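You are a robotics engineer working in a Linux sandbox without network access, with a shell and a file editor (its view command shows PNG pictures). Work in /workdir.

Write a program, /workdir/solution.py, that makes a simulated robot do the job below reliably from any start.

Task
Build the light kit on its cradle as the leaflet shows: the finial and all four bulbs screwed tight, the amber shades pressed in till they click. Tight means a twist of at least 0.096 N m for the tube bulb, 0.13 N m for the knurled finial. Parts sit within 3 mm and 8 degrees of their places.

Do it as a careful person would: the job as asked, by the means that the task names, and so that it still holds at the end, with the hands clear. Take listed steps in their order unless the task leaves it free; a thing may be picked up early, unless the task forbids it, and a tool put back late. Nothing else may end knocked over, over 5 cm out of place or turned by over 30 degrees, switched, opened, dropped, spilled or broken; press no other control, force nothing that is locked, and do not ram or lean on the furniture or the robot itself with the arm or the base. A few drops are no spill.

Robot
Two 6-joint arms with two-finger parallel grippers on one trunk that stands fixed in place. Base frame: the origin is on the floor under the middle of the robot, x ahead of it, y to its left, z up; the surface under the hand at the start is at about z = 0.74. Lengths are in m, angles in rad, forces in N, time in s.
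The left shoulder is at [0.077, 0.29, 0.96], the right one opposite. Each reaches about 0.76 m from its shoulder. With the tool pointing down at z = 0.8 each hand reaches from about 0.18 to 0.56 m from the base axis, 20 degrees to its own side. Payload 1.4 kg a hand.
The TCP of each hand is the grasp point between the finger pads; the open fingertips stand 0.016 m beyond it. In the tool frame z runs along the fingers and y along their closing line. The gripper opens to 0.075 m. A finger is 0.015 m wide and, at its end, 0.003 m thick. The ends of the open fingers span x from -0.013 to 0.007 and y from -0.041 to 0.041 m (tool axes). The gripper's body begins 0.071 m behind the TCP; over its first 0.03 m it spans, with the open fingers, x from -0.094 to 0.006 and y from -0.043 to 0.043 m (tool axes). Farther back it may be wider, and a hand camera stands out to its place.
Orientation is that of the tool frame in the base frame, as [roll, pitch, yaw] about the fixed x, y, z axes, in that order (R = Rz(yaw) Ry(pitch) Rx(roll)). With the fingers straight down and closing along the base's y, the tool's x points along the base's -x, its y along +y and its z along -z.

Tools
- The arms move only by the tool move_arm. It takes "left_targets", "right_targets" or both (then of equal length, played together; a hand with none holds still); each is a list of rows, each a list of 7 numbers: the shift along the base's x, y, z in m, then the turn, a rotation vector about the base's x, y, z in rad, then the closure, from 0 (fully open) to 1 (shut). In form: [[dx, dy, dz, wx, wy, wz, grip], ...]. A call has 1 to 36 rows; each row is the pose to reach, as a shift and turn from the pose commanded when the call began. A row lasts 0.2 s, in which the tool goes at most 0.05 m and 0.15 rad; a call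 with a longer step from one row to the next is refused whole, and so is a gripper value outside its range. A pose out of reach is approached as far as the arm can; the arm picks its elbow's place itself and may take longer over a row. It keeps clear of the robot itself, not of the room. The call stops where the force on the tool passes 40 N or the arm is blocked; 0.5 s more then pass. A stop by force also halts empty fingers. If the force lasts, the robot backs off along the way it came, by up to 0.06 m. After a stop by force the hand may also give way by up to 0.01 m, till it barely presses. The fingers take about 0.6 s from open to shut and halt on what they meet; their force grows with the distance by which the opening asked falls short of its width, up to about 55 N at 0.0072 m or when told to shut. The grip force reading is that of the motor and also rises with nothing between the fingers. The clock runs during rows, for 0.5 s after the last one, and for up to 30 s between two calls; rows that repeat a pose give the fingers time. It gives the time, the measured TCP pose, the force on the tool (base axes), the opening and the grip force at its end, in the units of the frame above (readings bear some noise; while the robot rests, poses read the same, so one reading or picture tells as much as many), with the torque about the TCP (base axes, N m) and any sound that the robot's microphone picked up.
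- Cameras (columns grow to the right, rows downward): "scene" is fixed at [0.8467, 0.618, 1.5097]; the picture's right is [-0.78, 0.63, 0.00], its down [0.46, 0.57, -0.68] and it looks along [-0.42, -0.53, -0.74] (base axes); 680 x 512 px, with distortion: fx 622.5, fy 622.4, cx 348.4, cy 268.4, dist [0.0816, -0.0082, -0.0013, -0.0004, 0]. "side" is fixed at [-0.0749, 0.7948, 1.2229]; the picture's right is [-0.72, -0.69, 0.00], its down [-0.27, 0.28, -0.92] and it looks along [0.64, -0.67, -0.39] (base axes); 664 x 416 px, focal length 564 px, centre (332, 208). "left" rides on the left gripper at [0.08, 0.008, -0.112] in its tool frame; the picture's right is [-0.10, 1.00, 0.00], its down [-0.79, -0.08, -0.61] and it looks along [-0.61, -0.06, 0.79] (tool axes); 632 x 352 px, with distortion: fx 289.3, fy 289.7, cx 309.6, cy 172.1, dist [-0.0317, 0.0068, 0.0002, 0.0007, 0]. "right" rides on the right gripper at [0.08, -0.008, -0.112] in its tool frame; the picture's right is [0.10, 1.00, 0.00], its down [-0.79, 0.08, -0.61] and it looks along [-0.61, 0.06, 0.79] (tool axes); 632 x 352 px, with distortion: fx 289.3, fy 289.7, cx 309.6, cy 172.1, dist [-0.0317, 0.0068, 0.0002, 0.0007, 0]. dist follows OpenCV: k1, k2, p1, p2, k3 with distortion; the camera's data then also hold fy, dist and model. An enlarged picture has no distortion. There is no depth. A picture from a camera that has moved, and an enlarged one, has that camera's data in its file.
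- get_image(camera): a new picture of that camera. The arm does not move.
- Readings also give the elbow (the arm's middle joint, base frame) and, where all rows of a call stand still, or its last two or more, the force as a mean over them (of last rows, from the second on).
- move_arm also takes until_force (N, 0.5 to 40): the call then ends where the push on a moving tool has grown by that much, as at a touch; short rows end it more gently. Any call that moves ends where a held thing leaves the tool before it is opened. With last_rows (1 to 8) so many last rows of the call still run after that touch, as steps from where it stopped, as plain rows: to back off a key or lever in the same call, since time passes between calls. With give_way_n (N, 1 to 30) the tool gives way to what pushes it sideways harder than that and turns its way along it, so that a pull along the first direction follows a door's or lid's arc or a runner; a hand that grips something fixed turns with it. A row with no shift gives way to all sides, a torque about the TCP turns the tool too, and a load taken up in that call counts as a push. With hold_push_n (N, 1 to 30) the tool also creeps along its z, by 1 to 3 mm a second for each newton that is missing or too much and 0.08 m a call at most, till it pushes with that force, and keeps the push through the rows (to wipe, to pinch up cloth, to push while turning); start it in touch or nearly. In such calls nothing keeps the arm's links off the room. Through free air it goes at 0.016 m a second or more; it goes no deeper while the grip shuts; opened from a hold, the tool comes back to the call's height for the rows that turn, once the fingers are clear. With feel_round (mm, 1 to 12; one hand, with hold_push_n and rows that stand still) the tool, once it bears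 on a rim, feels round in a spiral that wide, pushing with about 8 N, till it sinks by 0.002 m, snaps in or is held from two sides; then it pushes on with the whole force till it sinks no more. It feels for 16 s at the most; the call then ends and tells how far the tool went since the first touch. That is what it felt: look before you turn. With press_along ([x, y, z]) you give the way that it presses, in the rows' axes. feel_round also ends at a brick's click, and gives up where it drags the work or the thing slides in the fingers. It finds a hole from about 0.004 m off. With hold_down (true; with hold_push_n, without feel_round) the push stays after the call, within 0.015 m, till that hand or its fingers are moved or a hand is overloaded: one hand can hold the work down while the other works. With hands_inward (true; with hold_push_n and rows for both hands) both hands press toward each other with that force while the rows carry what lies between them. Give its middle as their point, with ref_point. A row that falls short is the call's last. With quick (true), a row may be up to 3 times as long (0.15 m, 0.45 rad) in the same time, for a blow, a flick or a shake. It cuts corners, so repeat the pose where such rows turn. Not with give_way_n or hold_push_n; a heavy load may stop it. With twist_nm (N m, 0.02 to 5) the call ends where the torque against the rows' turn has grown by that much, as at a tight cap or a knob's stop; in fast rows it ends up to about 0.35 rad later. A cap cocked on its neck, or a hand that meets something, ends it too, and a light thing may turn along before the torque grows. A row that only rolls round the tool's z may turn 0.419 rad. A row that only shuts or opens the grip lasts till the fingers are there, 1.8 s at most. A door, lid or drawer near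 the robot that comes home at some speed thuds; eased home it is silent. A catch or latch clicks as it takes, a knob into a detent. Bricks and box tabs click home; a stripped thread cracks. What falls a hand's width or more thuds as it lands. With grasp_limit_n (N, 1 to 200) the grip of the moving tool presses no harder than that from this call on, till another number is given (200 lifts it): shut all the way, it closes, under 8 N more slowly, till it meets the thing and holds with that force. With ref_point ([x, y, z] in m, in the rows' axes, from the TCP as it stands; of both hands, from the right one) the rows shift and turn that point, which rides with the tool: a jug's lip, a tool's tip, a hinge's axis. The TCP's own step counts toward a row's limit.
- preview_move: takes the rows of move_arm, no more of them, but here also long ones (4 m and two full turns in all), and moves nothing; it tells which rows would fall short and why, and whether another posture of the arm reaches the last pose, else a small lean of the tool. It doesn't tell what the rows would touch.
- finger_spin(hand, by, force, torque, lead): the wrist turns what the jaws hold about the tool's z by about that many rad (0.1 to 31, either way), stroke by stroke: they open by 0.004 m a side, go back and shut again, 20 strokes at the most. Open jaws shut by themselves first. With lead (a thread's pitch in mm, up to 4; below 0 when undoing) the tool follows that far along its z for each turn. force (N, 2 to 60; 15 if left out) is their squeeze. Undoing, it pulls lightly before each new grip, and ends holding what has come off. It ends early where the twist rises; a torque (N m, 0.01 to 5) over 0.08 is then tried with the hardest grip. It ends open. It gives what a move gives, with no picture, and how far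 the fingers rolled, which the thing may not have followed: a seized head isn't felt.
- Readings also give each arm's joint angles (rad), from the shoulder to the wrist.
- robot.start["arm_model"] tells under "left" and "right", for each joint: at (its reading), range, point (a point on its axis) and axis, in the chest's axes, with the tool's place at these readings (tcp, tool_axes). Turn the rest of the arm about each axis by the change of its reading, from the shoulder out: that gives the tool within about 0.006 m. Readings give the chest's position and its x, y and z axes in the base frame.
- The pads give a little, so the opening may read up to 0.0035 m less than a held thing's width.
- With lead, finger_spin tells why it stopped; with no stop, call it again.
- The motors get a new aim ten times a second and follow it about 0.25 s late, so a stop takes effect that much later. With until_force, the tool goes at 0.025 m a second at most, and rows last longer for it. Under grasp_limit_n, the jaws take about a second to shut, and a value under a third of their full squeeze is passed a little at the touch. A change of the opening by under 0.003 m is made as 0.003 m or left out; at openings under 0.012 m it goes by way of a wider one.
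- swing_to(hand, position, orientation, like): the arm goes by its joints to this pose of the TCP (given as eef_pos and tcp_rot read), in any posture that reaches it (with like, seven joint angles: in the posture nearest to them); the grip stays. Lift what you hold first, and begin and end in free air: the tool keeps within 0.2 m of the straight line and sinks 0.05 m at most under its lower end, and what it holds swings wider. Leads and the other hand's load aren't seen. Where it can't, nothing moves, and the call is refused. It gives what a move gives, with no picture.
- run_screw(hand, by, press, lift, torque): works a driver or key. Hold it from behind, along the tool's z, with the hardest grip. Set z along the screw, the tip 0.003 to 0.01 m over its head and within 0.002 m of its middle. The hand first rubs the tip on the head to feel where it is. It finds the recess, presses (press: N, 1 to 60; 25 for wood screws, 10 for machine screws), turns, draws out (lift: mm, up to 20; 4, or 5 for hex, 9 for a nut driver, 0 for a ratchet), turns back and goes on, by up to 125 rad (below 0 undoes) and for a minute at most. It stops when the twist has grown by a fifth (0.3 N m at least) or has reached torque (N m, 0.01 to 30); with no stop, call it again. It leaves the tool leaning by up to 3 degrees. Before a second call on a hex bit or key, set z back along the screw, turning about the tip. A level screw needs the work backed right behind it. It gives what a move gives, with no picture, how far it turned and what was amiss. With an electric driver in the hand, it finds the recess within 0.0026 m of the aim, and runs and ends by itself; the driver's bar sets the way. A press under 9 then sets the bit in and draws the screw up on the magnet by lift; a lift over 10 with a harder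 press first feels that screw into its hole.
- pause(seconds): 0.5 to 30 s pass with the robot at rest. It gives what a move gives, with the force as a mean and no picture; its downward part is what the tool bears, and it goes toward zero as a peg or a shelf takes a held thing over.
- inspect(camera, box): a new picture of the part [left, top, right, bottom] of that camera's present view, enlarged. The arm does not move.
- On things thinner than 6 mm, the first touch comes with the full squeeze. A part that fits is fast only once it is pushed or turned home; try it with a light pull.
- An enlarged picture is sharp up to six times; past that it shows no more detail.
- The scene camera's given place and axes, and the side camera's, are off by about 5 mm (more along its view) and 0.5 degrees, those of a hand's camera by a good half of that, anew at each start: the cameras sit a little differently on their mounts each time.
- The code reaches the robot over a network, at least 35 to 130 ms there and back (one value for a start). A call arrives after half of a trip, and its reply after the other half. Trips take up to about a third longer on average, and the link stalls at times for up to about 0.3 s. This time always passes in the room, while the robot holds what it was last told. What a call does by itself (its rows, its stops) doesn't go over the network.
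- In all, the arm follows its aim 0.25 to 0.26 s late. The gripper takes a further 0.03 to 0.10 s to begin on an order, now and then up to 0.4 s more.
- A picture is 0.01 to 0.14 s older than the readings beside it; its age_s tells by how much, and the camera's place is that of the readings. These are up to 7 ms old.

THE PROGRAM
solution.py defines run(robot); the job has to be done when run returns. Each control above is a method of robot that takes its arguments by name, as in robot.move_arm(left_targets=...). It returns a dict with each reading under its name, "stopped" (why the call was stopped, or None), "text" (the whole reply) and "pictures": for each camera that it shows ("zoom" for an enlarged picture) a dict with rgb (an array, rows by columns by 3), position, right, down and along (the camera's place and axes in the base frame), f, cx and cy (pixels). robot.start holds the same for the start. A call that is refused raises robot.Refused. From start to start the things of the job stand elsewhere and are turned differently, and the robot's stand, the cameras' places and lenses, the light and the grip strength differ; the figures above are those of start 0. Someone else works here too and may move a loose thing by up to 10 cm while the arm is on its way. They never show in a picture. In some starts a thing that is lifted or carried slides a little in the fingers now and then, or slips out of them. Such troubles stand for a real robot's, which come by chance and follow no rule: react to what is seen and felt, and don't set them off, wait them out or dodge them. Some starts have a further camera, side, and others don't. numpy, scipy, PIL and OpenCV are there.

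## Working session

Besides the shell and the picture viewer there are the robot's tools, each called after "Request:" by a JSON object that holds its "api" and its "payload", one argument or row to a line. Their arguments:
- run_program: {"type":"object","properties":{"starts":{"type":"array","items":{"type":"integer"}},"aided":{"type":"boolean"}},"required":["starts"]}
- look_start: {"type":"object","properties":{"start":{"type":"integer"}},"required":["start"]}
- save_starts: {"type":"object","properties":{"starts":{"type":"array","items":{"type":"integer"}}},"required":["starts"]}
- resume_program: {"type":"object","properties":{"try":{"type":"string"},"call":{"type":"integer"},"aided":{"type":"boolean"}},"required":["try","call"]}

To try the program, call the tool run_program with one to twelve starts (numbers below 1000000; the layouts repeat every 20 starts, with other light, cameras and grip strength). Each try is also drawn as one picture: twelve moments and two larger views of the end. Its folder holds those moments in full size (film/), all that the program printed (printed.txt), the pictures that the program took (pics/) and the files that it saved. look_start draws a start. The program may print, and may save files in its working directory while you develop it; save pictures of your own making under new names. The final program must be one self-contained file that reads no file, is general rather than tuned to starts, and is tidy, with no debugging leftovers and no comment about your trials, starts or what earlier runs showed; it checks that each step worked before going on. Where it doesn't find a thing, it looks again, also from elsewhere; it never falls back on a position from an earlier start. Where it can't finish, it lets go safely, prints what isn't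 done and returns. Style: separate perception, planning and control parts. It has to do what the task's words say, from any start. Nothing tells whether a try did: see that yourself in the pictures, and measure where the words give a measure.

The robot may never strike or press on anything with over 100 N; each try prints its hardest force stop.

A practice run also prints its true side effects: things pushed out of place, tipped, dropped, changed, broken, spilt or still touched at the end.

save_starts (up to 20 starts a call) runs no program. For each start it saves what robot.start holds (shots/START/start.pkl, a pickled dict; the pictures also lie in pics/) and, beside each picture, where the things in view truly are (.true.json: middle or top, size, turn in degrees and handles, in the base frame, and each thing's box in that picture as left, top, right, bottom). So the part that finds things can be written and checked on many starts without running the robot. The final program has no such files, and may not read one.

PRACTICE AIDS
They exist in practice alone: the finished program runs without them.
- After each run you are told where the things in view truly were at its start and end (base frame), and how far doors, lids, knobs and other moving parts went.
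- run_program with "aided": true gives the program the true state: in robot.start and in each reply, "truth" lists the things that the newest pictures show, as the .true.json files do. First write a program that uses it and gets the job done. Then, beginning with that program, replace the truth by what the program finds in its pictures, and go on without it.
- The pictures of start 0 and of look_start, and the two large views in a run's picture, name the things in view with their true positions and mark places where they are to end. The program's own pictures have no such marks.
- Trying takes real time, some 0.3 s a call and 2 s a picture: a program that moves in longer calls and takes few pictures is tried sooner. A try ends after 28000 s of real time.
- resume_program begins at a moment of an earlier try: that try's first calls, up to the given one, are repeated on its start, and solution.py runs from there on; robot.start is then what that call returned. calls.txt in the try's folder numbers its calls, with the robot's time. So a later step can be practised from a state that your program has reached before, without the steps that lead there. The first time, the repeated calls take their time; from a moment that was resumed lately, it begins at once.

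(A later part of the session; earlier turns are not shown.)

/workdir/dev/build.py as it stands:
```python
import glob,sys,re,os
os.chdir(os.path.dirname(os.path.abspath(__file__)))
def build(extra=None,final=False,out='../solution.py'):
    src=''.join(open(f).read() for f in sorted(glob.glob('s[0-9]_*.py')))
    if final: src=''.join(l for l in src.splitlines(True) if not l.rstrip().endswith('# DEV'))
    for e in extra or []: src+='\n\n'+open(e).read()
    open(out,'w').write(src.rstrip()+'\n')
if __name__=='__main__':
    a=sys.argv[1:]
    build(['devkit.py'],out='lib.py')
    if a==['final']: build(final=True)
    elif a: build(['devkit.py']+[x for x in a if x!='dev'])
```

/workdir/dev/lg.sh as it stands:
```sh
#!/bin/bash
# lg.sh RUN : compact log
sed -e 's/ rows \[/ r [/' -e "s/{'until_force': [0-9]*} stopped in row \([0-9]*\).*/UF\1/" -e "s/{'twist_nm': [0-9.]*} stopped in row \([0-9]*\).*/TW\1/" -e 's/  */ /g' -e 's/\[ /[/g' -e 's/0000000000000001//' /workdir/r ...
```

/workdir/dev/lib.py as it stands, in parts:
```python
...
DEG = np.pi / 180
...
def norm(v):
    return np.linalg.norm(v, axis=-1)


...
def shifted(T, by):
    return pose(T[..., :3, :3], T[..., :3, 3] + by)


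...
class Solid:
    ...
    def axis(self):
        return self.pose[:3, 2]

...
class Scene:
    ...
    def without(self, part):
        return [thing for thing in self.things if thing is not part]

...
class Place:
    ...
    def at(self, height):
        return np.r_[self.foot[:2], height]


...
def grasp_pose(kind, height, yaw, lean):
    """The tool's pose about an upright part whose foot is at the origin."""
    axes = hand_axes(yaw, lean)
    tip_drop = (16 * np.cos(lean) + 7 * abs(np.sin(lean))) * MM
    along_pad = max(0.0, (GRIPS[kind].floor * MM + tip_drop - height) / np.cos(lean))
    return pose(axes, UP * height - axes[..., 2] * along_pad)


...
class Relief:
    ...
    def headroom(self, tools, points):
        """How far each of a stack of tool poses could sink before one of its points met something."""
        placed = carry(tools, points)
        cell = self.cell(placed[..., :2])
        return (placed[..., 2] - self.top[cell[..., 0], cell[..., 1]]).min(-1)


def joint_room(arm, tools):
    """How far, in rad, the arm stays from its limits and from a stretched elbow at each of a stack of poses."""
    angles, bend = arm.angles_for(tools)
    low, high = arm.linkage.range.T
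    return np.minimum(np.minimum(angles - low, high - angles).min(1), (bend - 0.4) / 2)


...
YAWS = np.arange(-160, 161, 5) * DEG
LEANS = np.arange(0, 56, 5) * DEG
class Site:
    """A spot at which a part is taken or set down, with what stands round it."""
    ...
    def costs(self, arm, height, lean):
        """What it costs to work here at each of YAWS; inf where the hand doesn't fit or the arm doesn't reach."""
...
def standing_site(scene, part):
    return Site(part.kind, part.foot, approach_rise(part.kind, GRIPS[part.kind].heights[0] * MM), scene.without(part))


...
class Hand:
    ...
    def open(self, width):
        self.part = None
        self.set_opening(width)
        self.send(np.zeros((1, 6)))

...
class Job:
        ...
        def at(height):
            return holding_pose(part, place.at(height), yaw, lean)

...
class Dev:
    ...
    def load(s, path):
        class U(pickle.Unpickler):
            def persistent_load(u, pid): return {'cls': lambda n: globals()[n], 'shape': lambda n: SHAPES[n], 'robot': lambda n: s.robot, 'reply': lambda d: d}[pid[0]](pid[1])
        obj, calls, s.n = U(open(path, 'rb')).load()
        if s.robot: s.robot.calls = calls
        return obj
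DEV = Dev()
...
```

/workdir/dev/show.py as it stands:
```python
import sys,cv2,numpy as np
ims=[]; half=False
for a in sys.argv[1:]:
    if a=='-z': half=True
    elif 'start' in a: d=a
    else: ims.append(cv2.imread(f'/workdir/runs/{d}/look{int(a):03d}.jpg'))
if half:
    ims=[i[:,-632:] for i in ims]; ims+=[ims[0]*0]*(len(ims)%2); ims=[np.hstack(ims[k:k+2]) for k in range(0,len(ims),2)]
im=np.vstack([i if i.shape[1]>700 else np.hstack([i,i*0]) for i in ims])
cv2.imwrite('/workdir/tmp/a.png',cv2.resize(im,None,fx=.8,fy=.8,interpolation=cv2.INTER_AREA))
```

```bash
cd /workdir; for s in 1 15 17 19 18 7; do echo == $s; grep -n -B3 Setback runs/023_start$s/log.txt | cut -c1-220 | head -40; done
```

```text
== 1
355-[1080 1435s] unsettled [-0.26 -0.46 -1.92 -1.14  2.11  0.04] [  2.57   0.11   4.07  -1.36 -14.33  -1.51]
356-[1084 1438s] held #206 shade [-29.4 174.4  31.9] tilt [0.9 0.2] sup 0.83
357-[1085 1442s] l 14 rows [-33.16 126.95 230.27] F [1.2 0.1 0.7] T [ 0.01  0.04 -0.01] w 0.0 g 44  stopped in row 6 (left hand): the held thing left the tool; the commanded pose is now the measured one
358:Setback: the shade left the fingers
== 15
== 17
311-[964 1390s] line [-1.94 -1.27  1.39  0.25 -0.03  3.96]
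312-[969 1395s] held #184 shade [ 62.  268.3  28. ] tilt [0.9 1.1] sup 0.89
313-[970 1398s] l 16 rows [ 68.17 230.1  210.47] F [-0.9  0.2 -0.3] T [ 0.03  0.01 -0.01] w 26.8 g 0  stopped in row 5 (left hand): the held thing left the tool; the commanded pose is now the measured one
314:Setback: the shade left the fingers
--
399-[1193 1635s] line [-1.   -0.78 -0.32  0.12 -0.27 -2.62]
400-[1198 1640s] held #232 shade [ 63.9 176.3  29.8] tilt [0.5 0. ] sup 0.48
401-[1203 1647s] unsettled [-13.34  -2.64 -16.64 -10.08  82.   -10.63] [-25.46  -7.58 -37.3  -19.99 162.77 -26.51]
402:Setback: the left hand doesn't get to its place
--
412-[1229 1668s] released #238 shade [ 69.1 175.8  -0.3] tilt [-0.  0.] sup 0.07
413-[1229 1668s] PLAN near left shade left [ 69. 176.] c0.57 0.078 [ 35.  -5. -10. -95.  65.]
414-[1232 1671s] look 239 left 988 pts 0.52 shade0.18
415:Setback: the shade isn't where it was
--
439-[1289 1768s]    fitted #267 shade [  68.4 -352.1   -0.2] tilt [-0.  0.] sup 0.21
440-[1290 1768s] confirm shade 0.10 0.11 [  31. -375.   -9.]
441-[1290 1768s] missing ['shade']
442:Setback SKIP shade
443:Setback CRASH Traceback (most recent call last):
== 19
95-Done: finial
96-[263 371s] checkpoint 
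97-[263 371s] PLAN far right cup left [ -20. -180.] c1.25 0.008 [ 35.   5. -20. -65. -15.]
98:Setback: the cup isn't where it was
--
344-[1092 1506s] down #203 shade [78.4 73.8 57.9] tilt [-1.4  0.2] sup 0.81
345-[1101 1513s] over #205 shade [74.8 74.9 64.9] tilt [-0.1  0. ] sup 0.82
346-[1105 1517s] down #205 shade [74.7 73.8 57.8] tilt [-0.1  0.2] sup 0.82
347:Setback: the shade doesn't go down onto the far left shade
== 18
121-[342 420s] look 77 right 1289 pts 0.21 cup0.12 cup0.09
122-[343 420s] audit cup [  70.33 -180.08    0.08] sup 0.12 score -0.02
123-[344 420s] audit cup [  70.29 -270.14    0.1 ] sup 0.09 score -0.03
124:Setback: the cup isn't where it was
--
134-[357 433s] seen #82 cup [  69.1 -275.     0.6] tilt [-0.2 -0.1] sup 0.74
135-[357 433s] line [ 1.56  1.2   0.45  2.53 -4.49  5.7 ]
136-[360 440s] r 5 rows [  62.97 -279.18   52.95] F [-1.9 -0.5 -0.6] T [ 0.03 -0.03 -0.05] w 25.9 g 0  stopped in row 5 (right hand): the held thing left the tool; the commanded pose is now the measured one
137:Setback: the cup left the fingers
--
156-[396 475s] seen #92 cup [  71.  -181.3   -0.4] tilt [-0.1 -0.1] sup 0.75
157-[396 475s] line [-3.39 -2.15 -3.41 -2.93 10.09 -1.57]
158-[399 482s] r 5 rows [  62.49 -187.53   49.91] F [-1.6  0.2  0.4] T [-0.01 -0.03 -0.02] w 25.1 g 0  stopped in row 5 (right hand): the held thing left the tool; the commanded pose is now the measured one
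159:Setback: the cup left the fingers
--
223-[556 638s] released #126 sleeve [-75.1 -74.4  49. ] tilt [-0.4  0.1] sup 0.88
224-Done: near right sleeve
225-[556 638s] checkpoint 
226:Setback: no sleeve is within reach
227-[556 638s] checkpoint setback
228:Setback: no sleeve is within reach
229-[558 644s] checkpoint setback
230:Setback: no sleeve is within reach
231-[560 678s] checkpoint setback
232:Setback: no sleeve is within reach
233-[562 682s] checkpoint setback
234:Setback: no sleeve is within reach
235-[564 686s] checkpoint setback
236:Setback: no sleeve is within reach
237-[566 690s] checkpoint setback
238:Setback: no sleeve is within reach
== 7
200-[489 594s] released #111 sleeve [-74.7 -74.4  49.1] tilt [-0.2  0.3] sup 0.90
201-Done: near right sleeve
202-[489 594s] checkpoint 
203:Setback: no sleeve is within reach
204-[489 594s] checkpoint setback
205:Setback: no sleeve is within reach
206-[491 599s] checkpoint setback
207:Setback: no sleeve is within reach
208-[493 603s] checkpoint setback
209:Setback: no sleeve is within reach
210-[495 607s] checkpoint setback
211:Setback: no sleeve is within reach
212-[497 611s] checkpoint setback
213:Setback: no sleeve is within reach
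```

```bash
cd /workdir; ls . dev; dev/lg.sh 023_start17 200 | sed -n '245,420p'
```

```text
.:
dev
pics
runs
shots
solution.py
start0
tmp

dev:
ba.py
build.py
cfg.py
devkit.py
dry.py
ed.py
err.py
exp1.py
exp_common.py
fing.py
fing0.py
geo.py
kin.py
lg.sh
lib.py
pnp.py
rp.py
s1_base.py
s2_models.py
s3_vision.py
s4_belief.py
s5_plan.py
s6_control.py
s7_job.py
show.py
sv.py
t.py
util.py
0.07 0.17 0.17 0.23 0.30 [765 1038s] stroke 47.0 twist 0.30 0.30 w 31.0 z 69.8 sup 0.78
Done: far left bulb
[769 1044s] PLAN near right bulb left [-110. -188.] c0.49 0.046 [15. -45. -30. -135. 85.]
[772 1050s] seen #155 bulb [-109.7 -188. 3.6] tilt [-0. 0.] sup 0.92
[776 1054s] seen #156 bulb [-109.6 -188.2 3.6] tilt [-0. 0.] sup 0.60
[776 1054s] line [-0.72 1.57 -3.69 7.35 2.8 4.07]
[781 1059s] held #157 bulb [-110.9 -186.7 36.1] tilt [0.5 -0.7] sup 0.44
[783 1065s] JUMP bulb 0.12>0.03 [-0.02 0.21 -14. 0. 0. 0. ]
[788 1070s] look 159 left 1401 pts 0.64 shade0.08 bulb0.18
[793 1076s] over #159 bulb [-74.3 -74.6 89. ] tilt [-0. -0.2] sup 0.18
[794 1077s] down #159 bulb [-73.7 -75.7 72.9] tilt [-0.3 0.1] sup 0.18
[801 1088s] released #160 bulb [-74.5 -74.1 77.1] tilt [-0.1 -0. ] sup 0.75
[801 1088s] PLAN near right bulb left [-74. -74.] c0.49 0.046 [15. -30. -30. -135. 85.]
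[804 1094s] seen #161 bulb [-74.6 -74.2 77.2] tilt [-0.1 -0.1] sup 0.96
[807 1098s] seen #162 bulb [-74.5 -74.2 77.1] tilt [-0. -0.1] sup 0.53
[807 1098s] line [0.11 -0.38 -5.89 1.4 9.49 -0.07]
[810 1106s] stroke 219.0 twist 0.03 0.00 w 30.8 z 76.0 sup 0.60
[818 1125s] stroke 219.0 twist 0.05 0.00 w 30.8 [823 1134s] look 164 left 1393 pts 0.70 shade0.19
z 74.4 sup 0.56
[826 1145s] stroke 219.0 twist 0.02 0.00 w 31.0 z 72.9 sup 0.59
[835 1164s] stroke 218.0 twist 0.00 0.00 w 31.0 z 71.2 sup 0.65
[846 1187s] stroke 219.0 twist 0.06 0.00 w 30.8 z 69.8 sup 0.61
[855 1203s] l 24 r [-75.21 -75.84 114.65] F [-1.1 -0.4 0.1] T [0.03 -0.01 -0.1 ] w 30.8 g 16 TW3
0.08 0.16 0.27 0.35 [859 1207s] stroke 23.0 twist 0.35 0.35 w 30.8 z 68.4 sup 0.51
Done: near right bulb
[864 1216s] PLAN near left bulb left [-110. -125.] c0.50 0.046 [5. -75. -10. -120. 110.]
[869 1224s] audit holder [-107.42 -192.09 -0.01] sup 0.09 score 0.11
[869 1224s] seen #169 bulb [-110. -124.4 3.5] tilt [0.1 -0. ] sup 0.83
[873 1229s] seen #170 bulb [-110. -124.4 3.5] tilt [0.1 -0. ] sup 0.46
[873 1229s] line [-0.06 0.11 -1.87 -0.44 -1.69 7.9 ]
[877 1234s] JUMP bulb 0.14>0.07 [0.78 -2.99 -1.84 -67.44 -18.05 0.7 ]
[878 1234s] held #171 bulb [-112.3 -126.3 38.1] tilt [-0.1 3. ] sup 0.45
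[892 1252s] over #173 bulb [-74.2 73.9 88.7] tilt [0.1 0. ] sup 0.57
[893 1253s] l 2 r [-72.91 73.76 128.05] F [0.1 0.2 0.3] T [0.01 0.01 -0.01] w 30.8 g 16 UF2
[894 1255s] l 2 r [-74.76 75.73 120.64] F [-0.5 -0.1 -0.1] T [0.08 -0.03 0.04] w 30.8 g 17 UF2
[894 1255s] down #173 bulb [-74.5 75.9 76.9] tilt [-0.1 -0.5] sup 0.57
[901 1268s] released #174 bulb [-74.2 74.6 75.2] tilt [-0.2 -0.4] sup 0.83
[901 1268s] PLAN near left bulb left [-74. 75.] c0.37 0.046 [0. -10. -10. -120. 110.]
[904 1274s] seen #175 bulb [-74.1 74.7 76. ] tilt [0.1 -0.1] sup 0.93
[908 1278s] seen #176 bulb [-74.2 74.7 75.9] tilt [0.3 -0. ] sup 0.70
[908 1278s] line [-1.34 -1.2 -1. -2.95 3.72 -5.79]
[911 1286s] stroke 229.0 twist 0.04 0.00 w 30.8 z 74.9 sup 0.71
[919 1306s] stroke 229.0 twist 0.03 0.00 w 30.8 z 72.4 sup 0.64
[928 1326s] stroke 229.0 twist 0.03 0.00 w 31.2 z 71.7 sup 0.69
[937 1347s] stroke 229.0 twist 0.02 0.00 w 31.2 z 70.2 sup 0.61
[945 1362s] l 24 r [-74.91 72.72 114.61] F [0.2 -0.8 0.7] T [-0.11 -0.19 -0.14] w 31.2 g 16 TW8
0.10 0.14 0.14 0.23 0.28 0.31 [951 1369s] stroke 63.0 twist 0.31 0.31 w 31.0 z 68.5 sup 0.64
Done: near left bulb
[956 1378s] PLAN far right shade left [69. 271.] c1.34 0.078 [45. -30. -25. -50. -20.]
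[960 1386s] seen #182 shade [69.5 270.7 -0.2] tilt [-0.1 -0. ] sup 0.75
[964 1390s] seen #183 shade [69.3 271. -0.3] tilt [-0.1 0.1] sup 0.75
[964 1390s] line [-1.94 -1.27 1.39 0.25 -0.03 3.96]
[969 1395s] held #184 shade [62. 268.3 28. ] tilt [0.9 1.1] sup 0.89
[970 1398s] l 16 r [68.17 230.1 210.47] F [-0.9 0.2 -0.3] T [0.03 0.01 -0.01] w 26.8 g 0 stopped in row 5 (left hand): the held thing left the tool; the commanded pose is now the measured one
Setback: the shade left the fingers
[979 1412s] confirm shade 0.20 0.35 [61. 260. 0.]
[979 1412s] fitted #188 shade [61.4 260.1 -0.1] tilt [0. 0.] sup 0.86
[979 1412s] missing []
[979 1412s] PLAN far right shade left [-26. 271.] c1.15 0.078 [50. 10. -25. -65. -20.]
[982 1417s] seen #189 shade [-25.8 270.6 -0.1] tilt [-0.1 0. ] sup 0.70
[985 1420s] seen #190 shade [-26.2 270.5 -0.1] tilt [-0.1 -0. ] sup 0.71
[985 1420s] line [0.31 -0.87 2.41 9.08 -4.22 -7.39]
[991 1426s] look 191 left 849 pts 0.71 shade0.17
[991 1426s] held #191 shade [-37. 267.7 25.4] tilt [2.8 0.5] sup 0.80
[1001 1436s] over #193 shade [74.5 -75.2 153.7] tilt [-0.3 0.2] sup 0.62
[1002 1440s] down #193 shade [73.9 -74.6 70.5] tilt [-0. 0.1] sup 0.62
[1009 1444s] over #195 shade [74.1 -74.4 62.4] tilt [0. -0.1] sup 0.72
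[1010 1446s] l 2 r [79.59 -75.99 137.01] F [0.2 0. 1.1] T [0.03 0.05 0. ] w 57.2 g 41 UF2
[1011 1447s] l 2 r [78.99 -76.08 136.79] F [-1.5 0.7 0.5] T [-0.01 -0.02 -0.02] w 57.2 g 41 UF2
[1011 1447s] down #195 shade [81.1 -77. 58.7] tilt [-1.4 0.5] sup 0.72
[1020 1454s] over #197 shade [74. -74.5 65.3] tilt [-0.2 0.1] sup 0.73
[1024 1458s] down #197 shade [78. -75.9 59. ] tilt [-0.9 0.4] sup 0.73
[1033 1464s] over #199 shade [74.6 -74. 65.9] tilt [-0.3 0.2] sup 0.72
[1034 1466s] l 3 r [73.5 -73.81 129.08] F [-0.2 0. -0.1] T [0.01 0.03 -0.01] w 57.2 g 41 UF3
[1036 1468s] down #199 shade [73.5 -74.9 50.4] tilt [-0.3 0.2] sup 0.72
[1040 1470s] released #200 shade [74.1 -74.1 51.6] tilt [0.6 -0.3] sup 0.71
[1040 1470s] PLAN far right shade left [74. -74.] c0.81 0.078 [40. -25. -25. -70. -20.]
[1043 1473s] seen #201 shade [74. -74.1 51.2] tilt [0.6 -0.4] sup 0.52
[1047 1477s] seen #202 shade [74. -74. 50.7] tilt [0.6 -0.4] sup 0.67
[1047 1477s] line [-0.92 0.61 -3.89 -4.25 -6.49 2.89]
[1051 1482s] press 24.0
[1052 1487s] l 24 r [74.55 -74.18 128.05] F [-1.4 0.1 1. ] T [-0.01 0.01 0.01] w 57.2 g 40 heard: snap
[1056 1490s] pressed #203 shade [74. -74. 49.9] tilt [0.7 -0.4] sup 0.67
Done: far right shade
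[1056 1490s] PLAN far left shade left [61. 260.] c0.79 0.078 [40. 10. -25. -50. -20.]
[1059 1494s] seen #204 shade [61.3 260.3 -0.1] tilt [0. 0.] sup 0.68
[1063 1498s] seen #205 shade [61.5 260.1 -0. ] tilt [-0.1 0. ] sup 0.80
[1063 1498s] line [-0.35 -1.14 -0.13 -2.43 -1.72 -3.25]
[1068 1503s] held #206 shade [52.9 258.4 24.3] tilt [0.8 0.3] sup 0.87
[1079 1514s] over #208 shade [74.3 74.4 153.3] tilt [-0.3 -0.1] sup 0.73
[1080 1518s] down #208 shade [74.9 73.9 69.3] tilt [0.1 -0. ] sup 0.73
[1086 1522s] over #210 shade [73.8 73.8 62. ] tilt [0.2 -0. ] sup 0.77
[1087 1523s] l 2 r [76.66 72.5 135.43] F [-0.5 -0.3 0.1] T [-0.04 -0.02 0.02] w 57.6 g 41 UF2
[1088 1524s] l 2 r [76.45 72.25 134.93] F [-1.1 -0.5 -1.2] T [-0.05 0. -0.02] w 57.6 g 40 UF2
[1088 1524s] down #210 shade [77.9 71.5 57.9] tilt [-1. 0.4] sup 0.77
[1101 1534s] over #212 shade [74.7 74.6 62.5] tilt [-0.1 0.2] sup 0.75
[1102 1536s] l 2 r [75.53 74.41 127.16] F [-0.6 0.4 1.7] T [-0.01 -0.01 0. ] w 57.6 g 41 UF2
[1103 1537s] l 1 r [75.48 74.46 127.27] F [-0.6 0.3 0.9] T [0. 0.01 0.02] w 57.6 g 40 UF1
[1103 1537s] down #212 shade [76. 74. 50.5] tilt [-0.3 0.2] sup 0.75
[1107 1539s] released #213 shade [74.9 74.3 50.1] tilt [-0. 0.1] sup 0.74
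[1107 1539s] PLAN far left shade left [75. 74.] c0.58 0.078 [35. -20. -20. -70. 55.]
[1110 1542s] seen #214 shade [75.1 74.3 49.9] tilt [0.1 0.1] sup 0.83
[1114 1546s] seen #215 shade [75.3 74.3 50.1] tilt [0. 0.1] sup 0.68
[1114 1546s] line [-0.5 0.36 -3.03 -1.47 3.49 1.02]
[1120 1553s] unsettled [-0.02 -0.25 -0.44 0.75 0.25 -0.28] [1.91 1. 8.24 6.34 -11.99 -1.53]
[1121 1554s] press 24.0
[1122 1560s] l 24 r [75.03 73.74 128.55] F [-1.3 0.2 0.3] T [0.04 -0.04 0.02] w 56.6 g 41 heard: snap
[1126 1562s] pressed #216 shade [75.3 74.3 49.5] tilt [-0.1 0.2] sup 0.64
Done: far left shade
[1126 1562s] PLAN near right shade left [-25. 175.] c0.24 0.078 [20. 5. -30. -100. 35.]
[1129 1566s] seen #217 shade [-25.7 175.5 -0.2] tilt [-0.1 -0.1] sup 0.93
[1133 1570s] seen #218 shade [-25.7 175.4 -0.2] tilt [-0.1 -0.1] sup 0.81
[1133 1570s] line [1.01 -0.75 0.17 -0.53 -3.74 -4.4 ]
[1138 1575s] held #219 shade [-33.4 175. 27.3] tilt [1.3 0.3] sup 0.79
[1148 1586s] over #221 shade [-74.6 -74.2 151.2] tilt [-0.1 0. ] sup 0.76
[1151 1592s] down #221 shade [-73.9 -74.1 70.3] tilt [-0.1 0.1] sup 0.76
[1159 1597s] over #223 shade [-75. -73.7 62.9] tilt [0.1 -0. ] sup 0.62
[1160 1599s] l 2 r [-71.89 -75.39 134.76] F [0.7 -1. 0.4] T [-0.03 0. -0.02] w 58.0 g 42 UF2
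[1161 1600s] l 2 r [-72.22 -75.88 134.71] F [0.3 0.7 -0.5] T [-0.03 -0.02 -0.03] w 58.0 g 42 UF2
[1161 1600s] down #223 shade [-71.1 -76.5 57.1] tilt [-0.8 0.4] sup 0.62
[1167 1603s] over #225 shade [-75. -73.8 66.5] tilt [0.6 -0.4] sup 0.61
[1168 1606s] l 3 r [-75.45 -75.28 127.17] F [-0.1 -1. 1.2] T [-0.01 0.04 -0.01] w 58.0 g 41 UF3
[1168 1606s] down #225 shade [-74.8 -75.6 49.5] tilt [-0.4 0.2] sup 0.61
[1172 1608s] released #226 shade [-74.4 -74.4 49.3] tilt [0.1 -0.1] sup 0.76
[1172 1608s] PLAN near right shade left [-74. -74.] c0.10 0.078 [15. -30. -30. -135. 85.]
[1175 1611s] seen #227 shade [-74.4 -74.4 49.2] tilt [0.1 -0.2] sup 0.88
[1179 1615s] seen #228 shade [-74.3 -74.4 49.2] tilt [0.1 -0.2] sup 0.78
[1179 1615s] line [0.05 1.16 1.58 -0.05 -4.86 3.57]
[1181 1619s] press 24.0
[1182 1624s] l 24 r [-74.66 -73.36 124.15] F [1.3 -1.1 1. ] T [0.05 0. -0.01] w 58.0 g 42 heard: snap
[1186 1627s] pressed #229 shade [-74.4 -74.3 48.1] tilt [0.1 -0.2] sup 0.81
Done: near right shade
[1186 1627s] PLAN near left shade left [69. 176.] c0.57 0.078 [35. -5. -10. -95. 65.]
[1189 1631s] seen #230 shade [69.3 175.9 -0.3] tilt [0. -0.] sup 0.74
[1193 1635s] seen #231 shade [69.1 175.8 -0.3] tilt [-0. -0.] sup 0.79
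[1193 1635s] line [-1. -0.78 -0.32 0.12 -0.27 -2.62]
[1198 1640s] held #232 shade [63.9 176.3 29.8] tilt [0.5 0. ] sup 0.48
[1203 1647s] unsettled [-13.34 -2.64 -16.64 -10.08 82. -10.63] [-25.46 -7.58 -37.3 -19.99 162.77 -26.51]
Setback: the left hand doesn't get to its place
[1207 1651s] look 234 left 1178 pts 0.48 shade0.17
[1214 1657s] over #235 shade [69.4 176.2 7.4] tilt [-0.2 0. ] sup 0.29
[1215 1658s] down #235 shade [70.1 176.4 -6.5] tilt [-0.3 -0.1] sup 0.29
[1218 1659s] look 236 left 1086 pts 0.52 shade0.19
[1223 1664s] over #237 shade [70.3 176.3 7. ] tilt [-0.4 -0.1] sup 0.29
[1225 1666s] down #237 shade [69.8 174.9 -2.5] tilt [-0.5 0.3] sup 0.29
[1228 1668s] JUMP shade 0.12>0.08 [0. 0. 22.5 0. 0. 0. ]
[1229 1668s] look 238 left 1072 pts 0.46 shade0.07
[1229 1668s] released #238 shade [69.1 175.8 -0.3] tilt [-0. 0.] sup 0.07
[1229 1668s] PLAN near left shade left [69. 176.] c0.57 0.078 [35. -5. -10. -95. 65.]
[1232 1671s] look 239 left 988 pts 0.52 shade0.18
Setback: the shade isn't where it was
[1241 1684s] confirm shade 0.13 0.03 [4. 190. 0.]
[1244 1689s] confirm shade 0.18 0.18 [-36. -80. 0.]
[1244 1689s] look 244 left 949 pts 0.57 shade0.14
[1244 1689s] fitted #244 shade [-36.3 -79.7 0. ] tilt [0. 0.] sup 0.14
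[1247 1693s] confirm shade 0.11 0.15 [27. -337. 0.]
[1247 1693s] look 246 left 246 pts 0.26 shade0.16
[1247 1693s] fitted #246 shade [28.6 -336.5 -0. ] tilt [0. 0.] sup 0.16
[1268 1739s] confirm shade 0.17 0.13 [37. -270. 0.]
[1269 1739s] confirm shade 0.10 0.14 [-49. -239. 0.]
[1274 1748s] confirm shade 0.27 0.27 [2. -284. 0.]
[1274 1748s] fitted #259 shade [2.3 -283.9 0. ] tilt [0. -0.] sup 0.42
[1275 1748s] confirm shade 0.18 0.23 [14. -311. 0.]
[1275 1748s] fitted #260 shade [15.1 -310.3 -0. ] tilt [-0. -0.] sup 0.40
[1276 1748s] confirm shade 0.14 0.20 [32. -381. -9.]
[1276 1748s] fitted #261 shade [31.3 -381. -9.1] tilt [-0. 0.] sup 0.26
[1277 1748s] confirm shade 0.11 0.14 [-14. -342. 0.]
[1284 1763s] confirm shade 0.12 0.13 [34. -249. 0.]
[1287 1768s] confirm shade 0.18 0.21 [59. -387. -9.]
[1287 1768s] fitted #266 shade [59.3 -388.4 -8.9] tilt [-0. 0.] sup 0.27
[1288 1768s] confirm shade 0.15 0.14 [54. -317. 0.]
[1289 1768s] confirm shade 0.14 0.18 [69. -354. 0.]
[1289 1768s] look 267 left 288 pts 0.26 shade0.21
[1289 1768s] fitted #267 shade [68.4 -352.1 -0.2] tilt [-0. 0.] sup 0.21
[1290 1768s] confirm shade 0.10 0.11 [31. -375. -9.]
[1290 1768s] missing ['shade']
```

```bash
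cd /workdir; python3 dev/show.py 023_start17 231 232 233 234; sed -n '1194,1210p' runs/023_start17/calls.txt | cut -c1-200
```

```text
1194 1636.9 s move_arm
1195 1638.1 s move_arm
1196 1639.8 s move_arm
1197 1639.9 s get_image
1198 1640.2 s inspect
1199 1643.3 s move_arm
1200 1643.5 s get_image
1201 1643.7 s inspect
1202 1645.5 s move_arm
1203 1646.8 s move_arm
1204 1647.8 s move_arm
1205 1650.7 s move_arm
1206 1650.9 s get_image
1207 1651.1 s inspect
1208 1652.6 s move_arm
1209 1653.5 s move_arm
1210 1654.3 s move_arm
```

View /workdir/tmp/a.png

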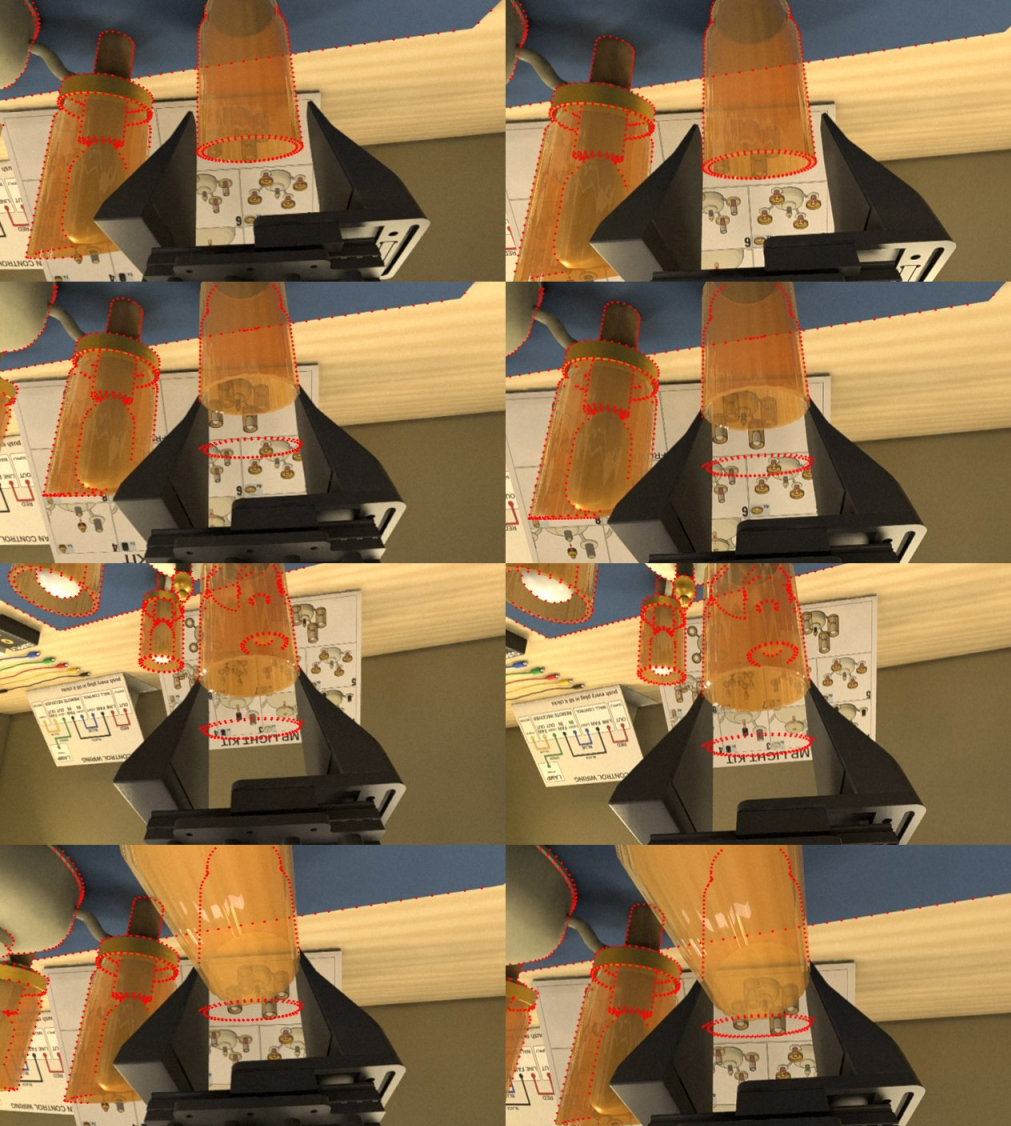

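```bash
cd /workdir; python3 - <<'E'
import cv2,numpy as np,pickle
a=cv2.imread('shots/3/pics/000_scene.png'); b=cv2.imread('shots/8/pics/000_scene.png')
cv2.imwrite('tmp/a.png',np.hstack([a,b]))
s=pickle.load(open('shots/3/start.pkl','rb'))
m=s['arm_model']['left']
for k in m: print(k,np.round(m[k],3).tolist())
E
ls shots/3 shots/3/pics; cat dev/dry.py
```

```text
at [0.491, 0.183, 0.0, 1.595, 1.366, 1.566, 0.487]
range [[-2.583, 3.019], [-1.536, 2.059], [0.0, 0.0], [0.035, 3.054], [-1.536, 1.536], [0.035, 3.107], [-2.059, 2.059]]
point [[0.06, 0.3, -0.041], [0.078, 0.291, 0.0], [0.078, 0.291, 0.0], [0.12, 0.268, 0.26], [0.342, 0.149, 0.268], [0.377, 0.131, 0.194], [0.342, 0.149, 0.159]]
axis [[0.0, 0.0, -1.0], [0.471, 0.882, 0.0], [0.0, 0.0, 0.0], [0.471, 0.882, 0.0], [0.471, 0.882, 0.0], [0.882, -0.471, -0.003], [0.005, 0.003, 1.0]]
shots/3:
pics
start.pkl

shots/3/pics:
000_left.json
000_left.png
000_left.true.json
000_right.json
000_right.png
000_right.true.json
000_scene.json
000_scene.png
000_scene.true.json
000_side.json
000_side.png
000_side.true.json
from lib import *
import time
class R: pass
for st in map(int,sys.argv[1:]):
    r=R(); r.start=pickle.load(open(f'../shots/{st}/start.pkl','rb'))
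    sc=Scene(r); sc.base.put(pose(p=(-.523,-.16,-.749)),Scene.FIXED)
    for k,p in KIT: sc.add(k,pose(p=p),Scene.FIXED)
    nominal(sc); active=sc.arms['left']; cur={n:viewpoint(a,np.array([-.05,0,0])) for n,a in sc.arms.items()}
    def route(arm,goal,part=None,local=None):
        pts=hand_points(.075)
        if part: pts=np.vstack([pts,carry(local@inv(part.pose),part.points)])
        rt=plan_route(cur[arm.name],goal,pts,sc.without(part)); cur[arm.name]=goal
        return '%.2f/%d'%(joint_room(arm,rt).min(),rt[:,2,3].max()*1000)
    for place in leaflet():
        while True:
            t=time.time(); part,goal,p=plan_supply(sc,place,active); active=p.arm; k=part.kind
            g=grasp_pose(k,p.height,p.take_yaw,p.lean); a=route(p.arm,shifted(g,part.foot+UP*(part.shape.height-p.height+.035)))
            cur[p.arm.name]=shifted(g,part.foot+UP*.04); yaw=p.sweep[1] if k in THREADS else p.put_yaw
            b=route(p.arm,shifted(grasp_pose(k,p.height,yaw,p.lean),goal.at(goal.entries[0]+.015)),part,inv(g))
            cur[p.arm.name]=shifted(grasp_pose(k,p.height,yaw,p.lean),goal.foot+UP*.03)
            print('%-18s'%goal.name,p.arm.name,(part.foot[:2]*1000).round(),'c%.2f'%p.cost,p.height,(np.array([p.lean,p.take_yaw,p.put_yaw,*p.sweep])/DEG).round(),a,b,'%.1fs'%(time.time()-t),end=' ')
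            part.put(pose(p=goal.foot),Scene.FIXED)
            if goal is place:
                part.mounted=True
                if k in THREADS or k=='shade':
                    s=Site(k,part.foot,.035,sc.without(part)); w=plan_transfer(p.arm,s,s,k in THREADS); print('work',w.height,(np.array([w.lean,w.put_yaw,*w.sweep])/DEG).round(),end='')
                print(); break
            print(goal.foot)Traceback (most recent call last):
  File "<stdin>", line 6, in <module>
    return _wrapfunc(a, 'round', decimals=decimals, out=out)
    return _wrapit(obj, method, *args, **kwds)
    result = getattr(arr, method)(*args, **kwds)
numpy._core._exceptions._UFuncOutputCastingError: Cannot cast ufunc 'multiply' output from dtype('float64') to dtype('bool') with casting rule 'same_kind'
```

View /workdir/tmp/a.png

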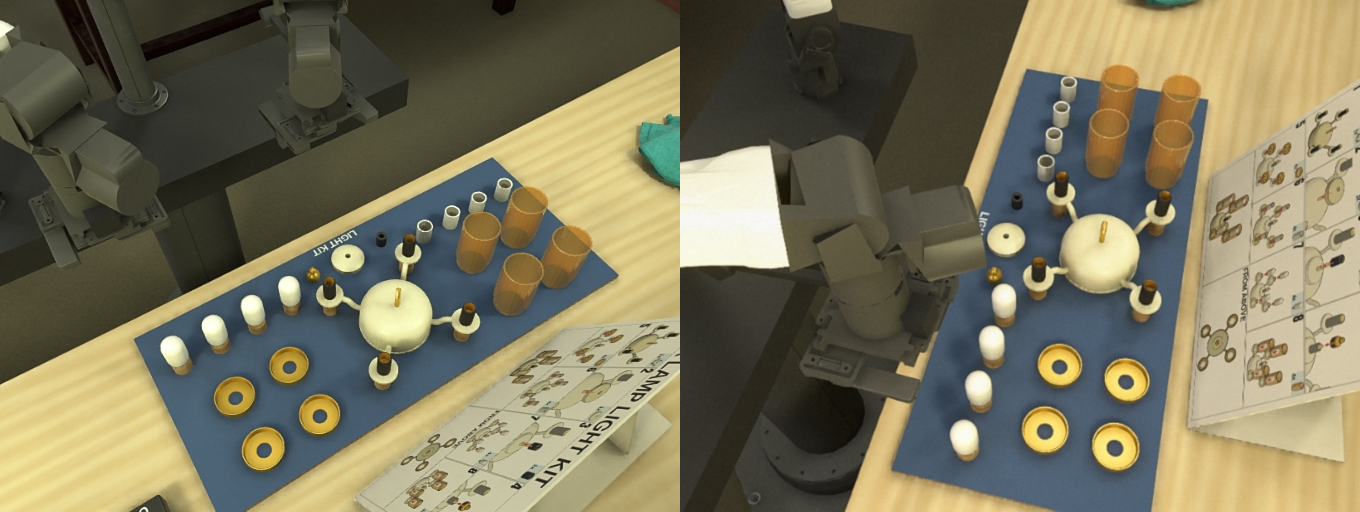

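```bash
cd /workdir
cd dev; python3 build.py; ls ../runs/023_start18/ck* ../runs/023_start7/ck* | tr '\n' ' '; cat > t.py <<'E'
from lib import *
for f in ('023_start18/ck0556','023_start7/ck0489'):
    job=DEV.load(f'../runs/{f}.pkl'); sc=job.scene
    print([(t.kind,(t.foot*1000).round().tolist()) for t in sc.things if t.kind in('sleeve','shade') and not t.mounted])
    place=job.todo[0]; part=[t for t in sc.things if t.kind=='sleeve' and not t.mounted][0]
    src=standing_site(sc,part); tg=Site(place.kind, place.at(place.rest), place.entries[0] - place.rest + 0.02, sc.without(part))
    arm=sc.arms['left']
    for lean in LEANS:
        print(round(lean/DEG), ''.join('.' if c==np.inf else '#' for c in src.costs(arm,.024,lean)), ''.join('.' if c==np.inf else '#' for c in tg.costs(arm,.024,lean)))
    tools=shifted(grasp_pose('sleeve',.024,YAWS,0.),part.foot)
    print((src.tight.headroom(tools,src.points)*1000).round())
E
python3 t.py; grep PLAN ../runs/023_start18/log.txt | tail -4
```

```text
../runs/023_start18/ck0076.pkl ../runs/023_start18/ck0111.pkl ../runs/023_start18/ck0267.pkl ../runs/023_start18/ck0291.pkl ../runs/023_start18/ck0320.pkl ../runs/023_start18/ck0344.pkl ../runs/023_start18/ck0360.pkl ../runs/023_start18/ck0389.pkl ../runs/023_start18/ck0399.pkl ../runs/023_start18/ck0460.pkl ../runs/023_start18/ck0500.pkl ../runs/023_start18/ck0530.pkl ../runs/023_start18/ck0556.pkl ../runs/023_start18/ck0558.pkl ../runs/023_start18/ck0560.pkl ../runs/023_start18/ck0562.pkl ../runs/023_start18/ck0564.pkl ../runs/023_start18/ck0566.pkl ../runs/023_start18/ck0568.pkl ../runs/023_start7/ck0087.pkl ../runs/023_start7/ck0114.pkl ../runs/023_start7/ck0250.pkl ../runs/023_start7/ck0275.pkl ../runs/023_start7/ck0302.pkl ../runs/023_start7/ck0345.pkl ../runs/023_start7/ck0405.pkl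 ../runs/023_start7/ck0432.pkl ../runs/023_start7/ck0464.pkl ../runs/023_start7/ck0489.pkl ../runs/023_start7/ck0491.pkl ../runs/023_start7/ck0493.pkl ../runs/023_start7/ck0495.pkl ../runs/023_start7/ck0497.pkl ../runs/023_start7/ck0499.pkl [('sleeve', [-110.0, 194.0, 0.0]), ('shade', [-25.0, 175.0, -0.0]), ('shade', [70.0, 270.0, -0.0]), ('shade', [-25.0, 270.0, -0.0]), ('shade', [70.0, 175.0, -0.0])]
0 .....................................................#####....... .................................................................
5 ......................................................####....... .................................................................
10 .......................................................##........ .................................................................
15 .............................##...........#.............#........ .................................................................
20 ..............####........########........####................... .................................................................
25 ...............##############################.................... .................................................................
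30 ..............##.##############################.................. .................................................................
35 ..................#############################.................. .................................................................
40 ..................##############################................. .................................................................
45 .................###############################................. .................................................................
50 ..................###############################................ .................................................................
55 ........................#################........................ .................................................................
[ 12.  12.  12.  12.  12.  12.  12.  -2.  -2.  -2.  -2.  -2.  -2.  -2.  -2.  -2.  -2.  -2. -20. -38. -38. -38. -47. -47. -38. -38. -38. -38. -29. -29. -29. -29. -38.
 -38. -38. -38. -47. -47. -38. -38. -32. -20. -11. -11. -14. -20. -20. -20. -14.  -2.  -2.  -2.  -2.  12.  12.  12.  12.  12.  12.  12.  12.  12.  12.  12.  12.]
[('sleeve', [-111.0, 194.0, 0.0]), ('shade', [-25.0, 175.0, 0.0]), ('shade', [70.0, 175.0, -0.0]), ('shade', [-26.0, 270.0, 0.0]), ('shade', [69.0, 271.0, 0.0])]
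0 ......................................................####....... .................................................................
5 ......................................................###........ .................................................................
10 .......................................................##........ .................................................................
15 .............................##.................................. .................................................................
20 ................##........#######.........##..................... .................................................................
25 ...............##############################.................... .................................................................
30 .............###..############################................... .................................................................
35 ..................#############################.................. .................................................................
40 ..................##############################................. .................................................................
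45 ..................##############################................. .................................................................
50 ..................###############################................ .................................................................
55 ........................#################........................ .................................................................
[ 12.  12.  12.  12.  12.  12.  12.  -2.  -2.  -2.  -2.  -2.  -2.  -2.  -2.  -2.  -2. -14. -20. -32. -38. -47. -47. -47. -38. -38. -38. -38. -29. -29. -29. -38. -38.
 -38. -38. -47. -47. -47. -38. -38. -32. -20. -14. -11. -14. -20. -20. -20. -20.  -2.  -2.  -2.  -2.  -2.  12.  12.  12.  12.  12.  12.  12.  12.  12.  12.  12.]
[429 512s] PLAN near left cup left [-158.  -94.] c0.20 0.008 [  20.  -25.  -10. -115.  100.]
[460 546s] PLAN far right sleeve left [-110.  310.] c0.76 0.024 [ 40.  25. -20. -60. -15.]
[500 583s] PLAN far left sleeve left [-110.  252.] c0.56 0.024 [ 35.  15.  -5. -20.  45.]
[530 612s] PLAN near right sleeve left [-110.  136.] c0.19 0.024 [  20.   10.  -30. -135.   75.]
```

```bash
cd /workdir/dev; cat > t.py <<'E'
from lib import *
for f in ('023_start18/ck0556','023_start7/ck0489'):
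    job=DEV.load(f'../runs/{f}.pkl'); sc=job.scene
    place=job.todo[0]; print(place.name, place.foot)
    print([(t.kind,(t.foot*1000).round().tolist(),(t.axis[:2]/DEG).round().tolist()) for t in sc.things if norm((t.foot-place.foot)[:2])<.07])
    part=[t for t in sc.things if t.kind=='sleeve' and not t.mounted][0]
    tg=Site(place.kind, place.at(place.rest), place.entries[0] - place.rest + 0.02, sc.without(part))
    arm=sc.arms['left']
    tools=shifted(grasp_pose('sleeve',.024,YAWS[::3],20*DEG),tg.foot)
    print((tg.tight.headroom(tools,tg.points)*1000).round()); print((tg.tight.headroom(tools,tg.bulk)*1000).round()); print(joint_room(arm,tools))
E
python3 t.py
```

```text
near left sleeve [-0.07  0.07  0.05]
[('socket', [-74.0, 74.0, 0.0], [-0.0, 0.0]), ('cup', [-73.0, 74.0, 46.0], [1.0, -0.0])]
[0. 0. 0. 0. 0. 0. 0. 0. 0. 0. 0. 0. 0. 0. 0. 0. 0. 0. 0. 0. 0. 0.]
[64. 44. 35. 35. 35. 67. 67. 67. 67. 67. 67. 67. 67. 67. 67. 67. 52. 57. 67. 26. 26. 42.]
[-0.63 -0.39 -0.13  0.14  0.42  0.51  0.54  0.56  0.58  0.6   0.6   0.6   0.58  0.57  0.54  0.51  0.47  0.2  -0.07 -0.33 -1.59 -1.35]
near left sleeve [-0.07  0.07  0.05]
[('socket', [-74.0, 74.0, 0.0], [0.0, 0.0]), ('cup', [-73.0, 74.0, 47.0], [1.0, -0.0])]
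[0. 0. 0. 0. 0. 0. 0. 0. 0. 0. 0. 0. 0. 0. 0. 0. 0. 0. 0. 0. 0. 0.]
[64. 47. 35. 35. 35. 67. 67. 67. 67. 67. 67. 67. 67. 67. 67. 67. 52. 57. 67. 26. 26. 42.]
[-0.56 -0.31 -0.05  0.21  0.49  0.54  0.57  0.6   0.61  0.63  0.63  0.63  0.61  0.6   0.57  0.54  0.4   0.12 -0.14 -0.4  -0.65 -0.89]
```

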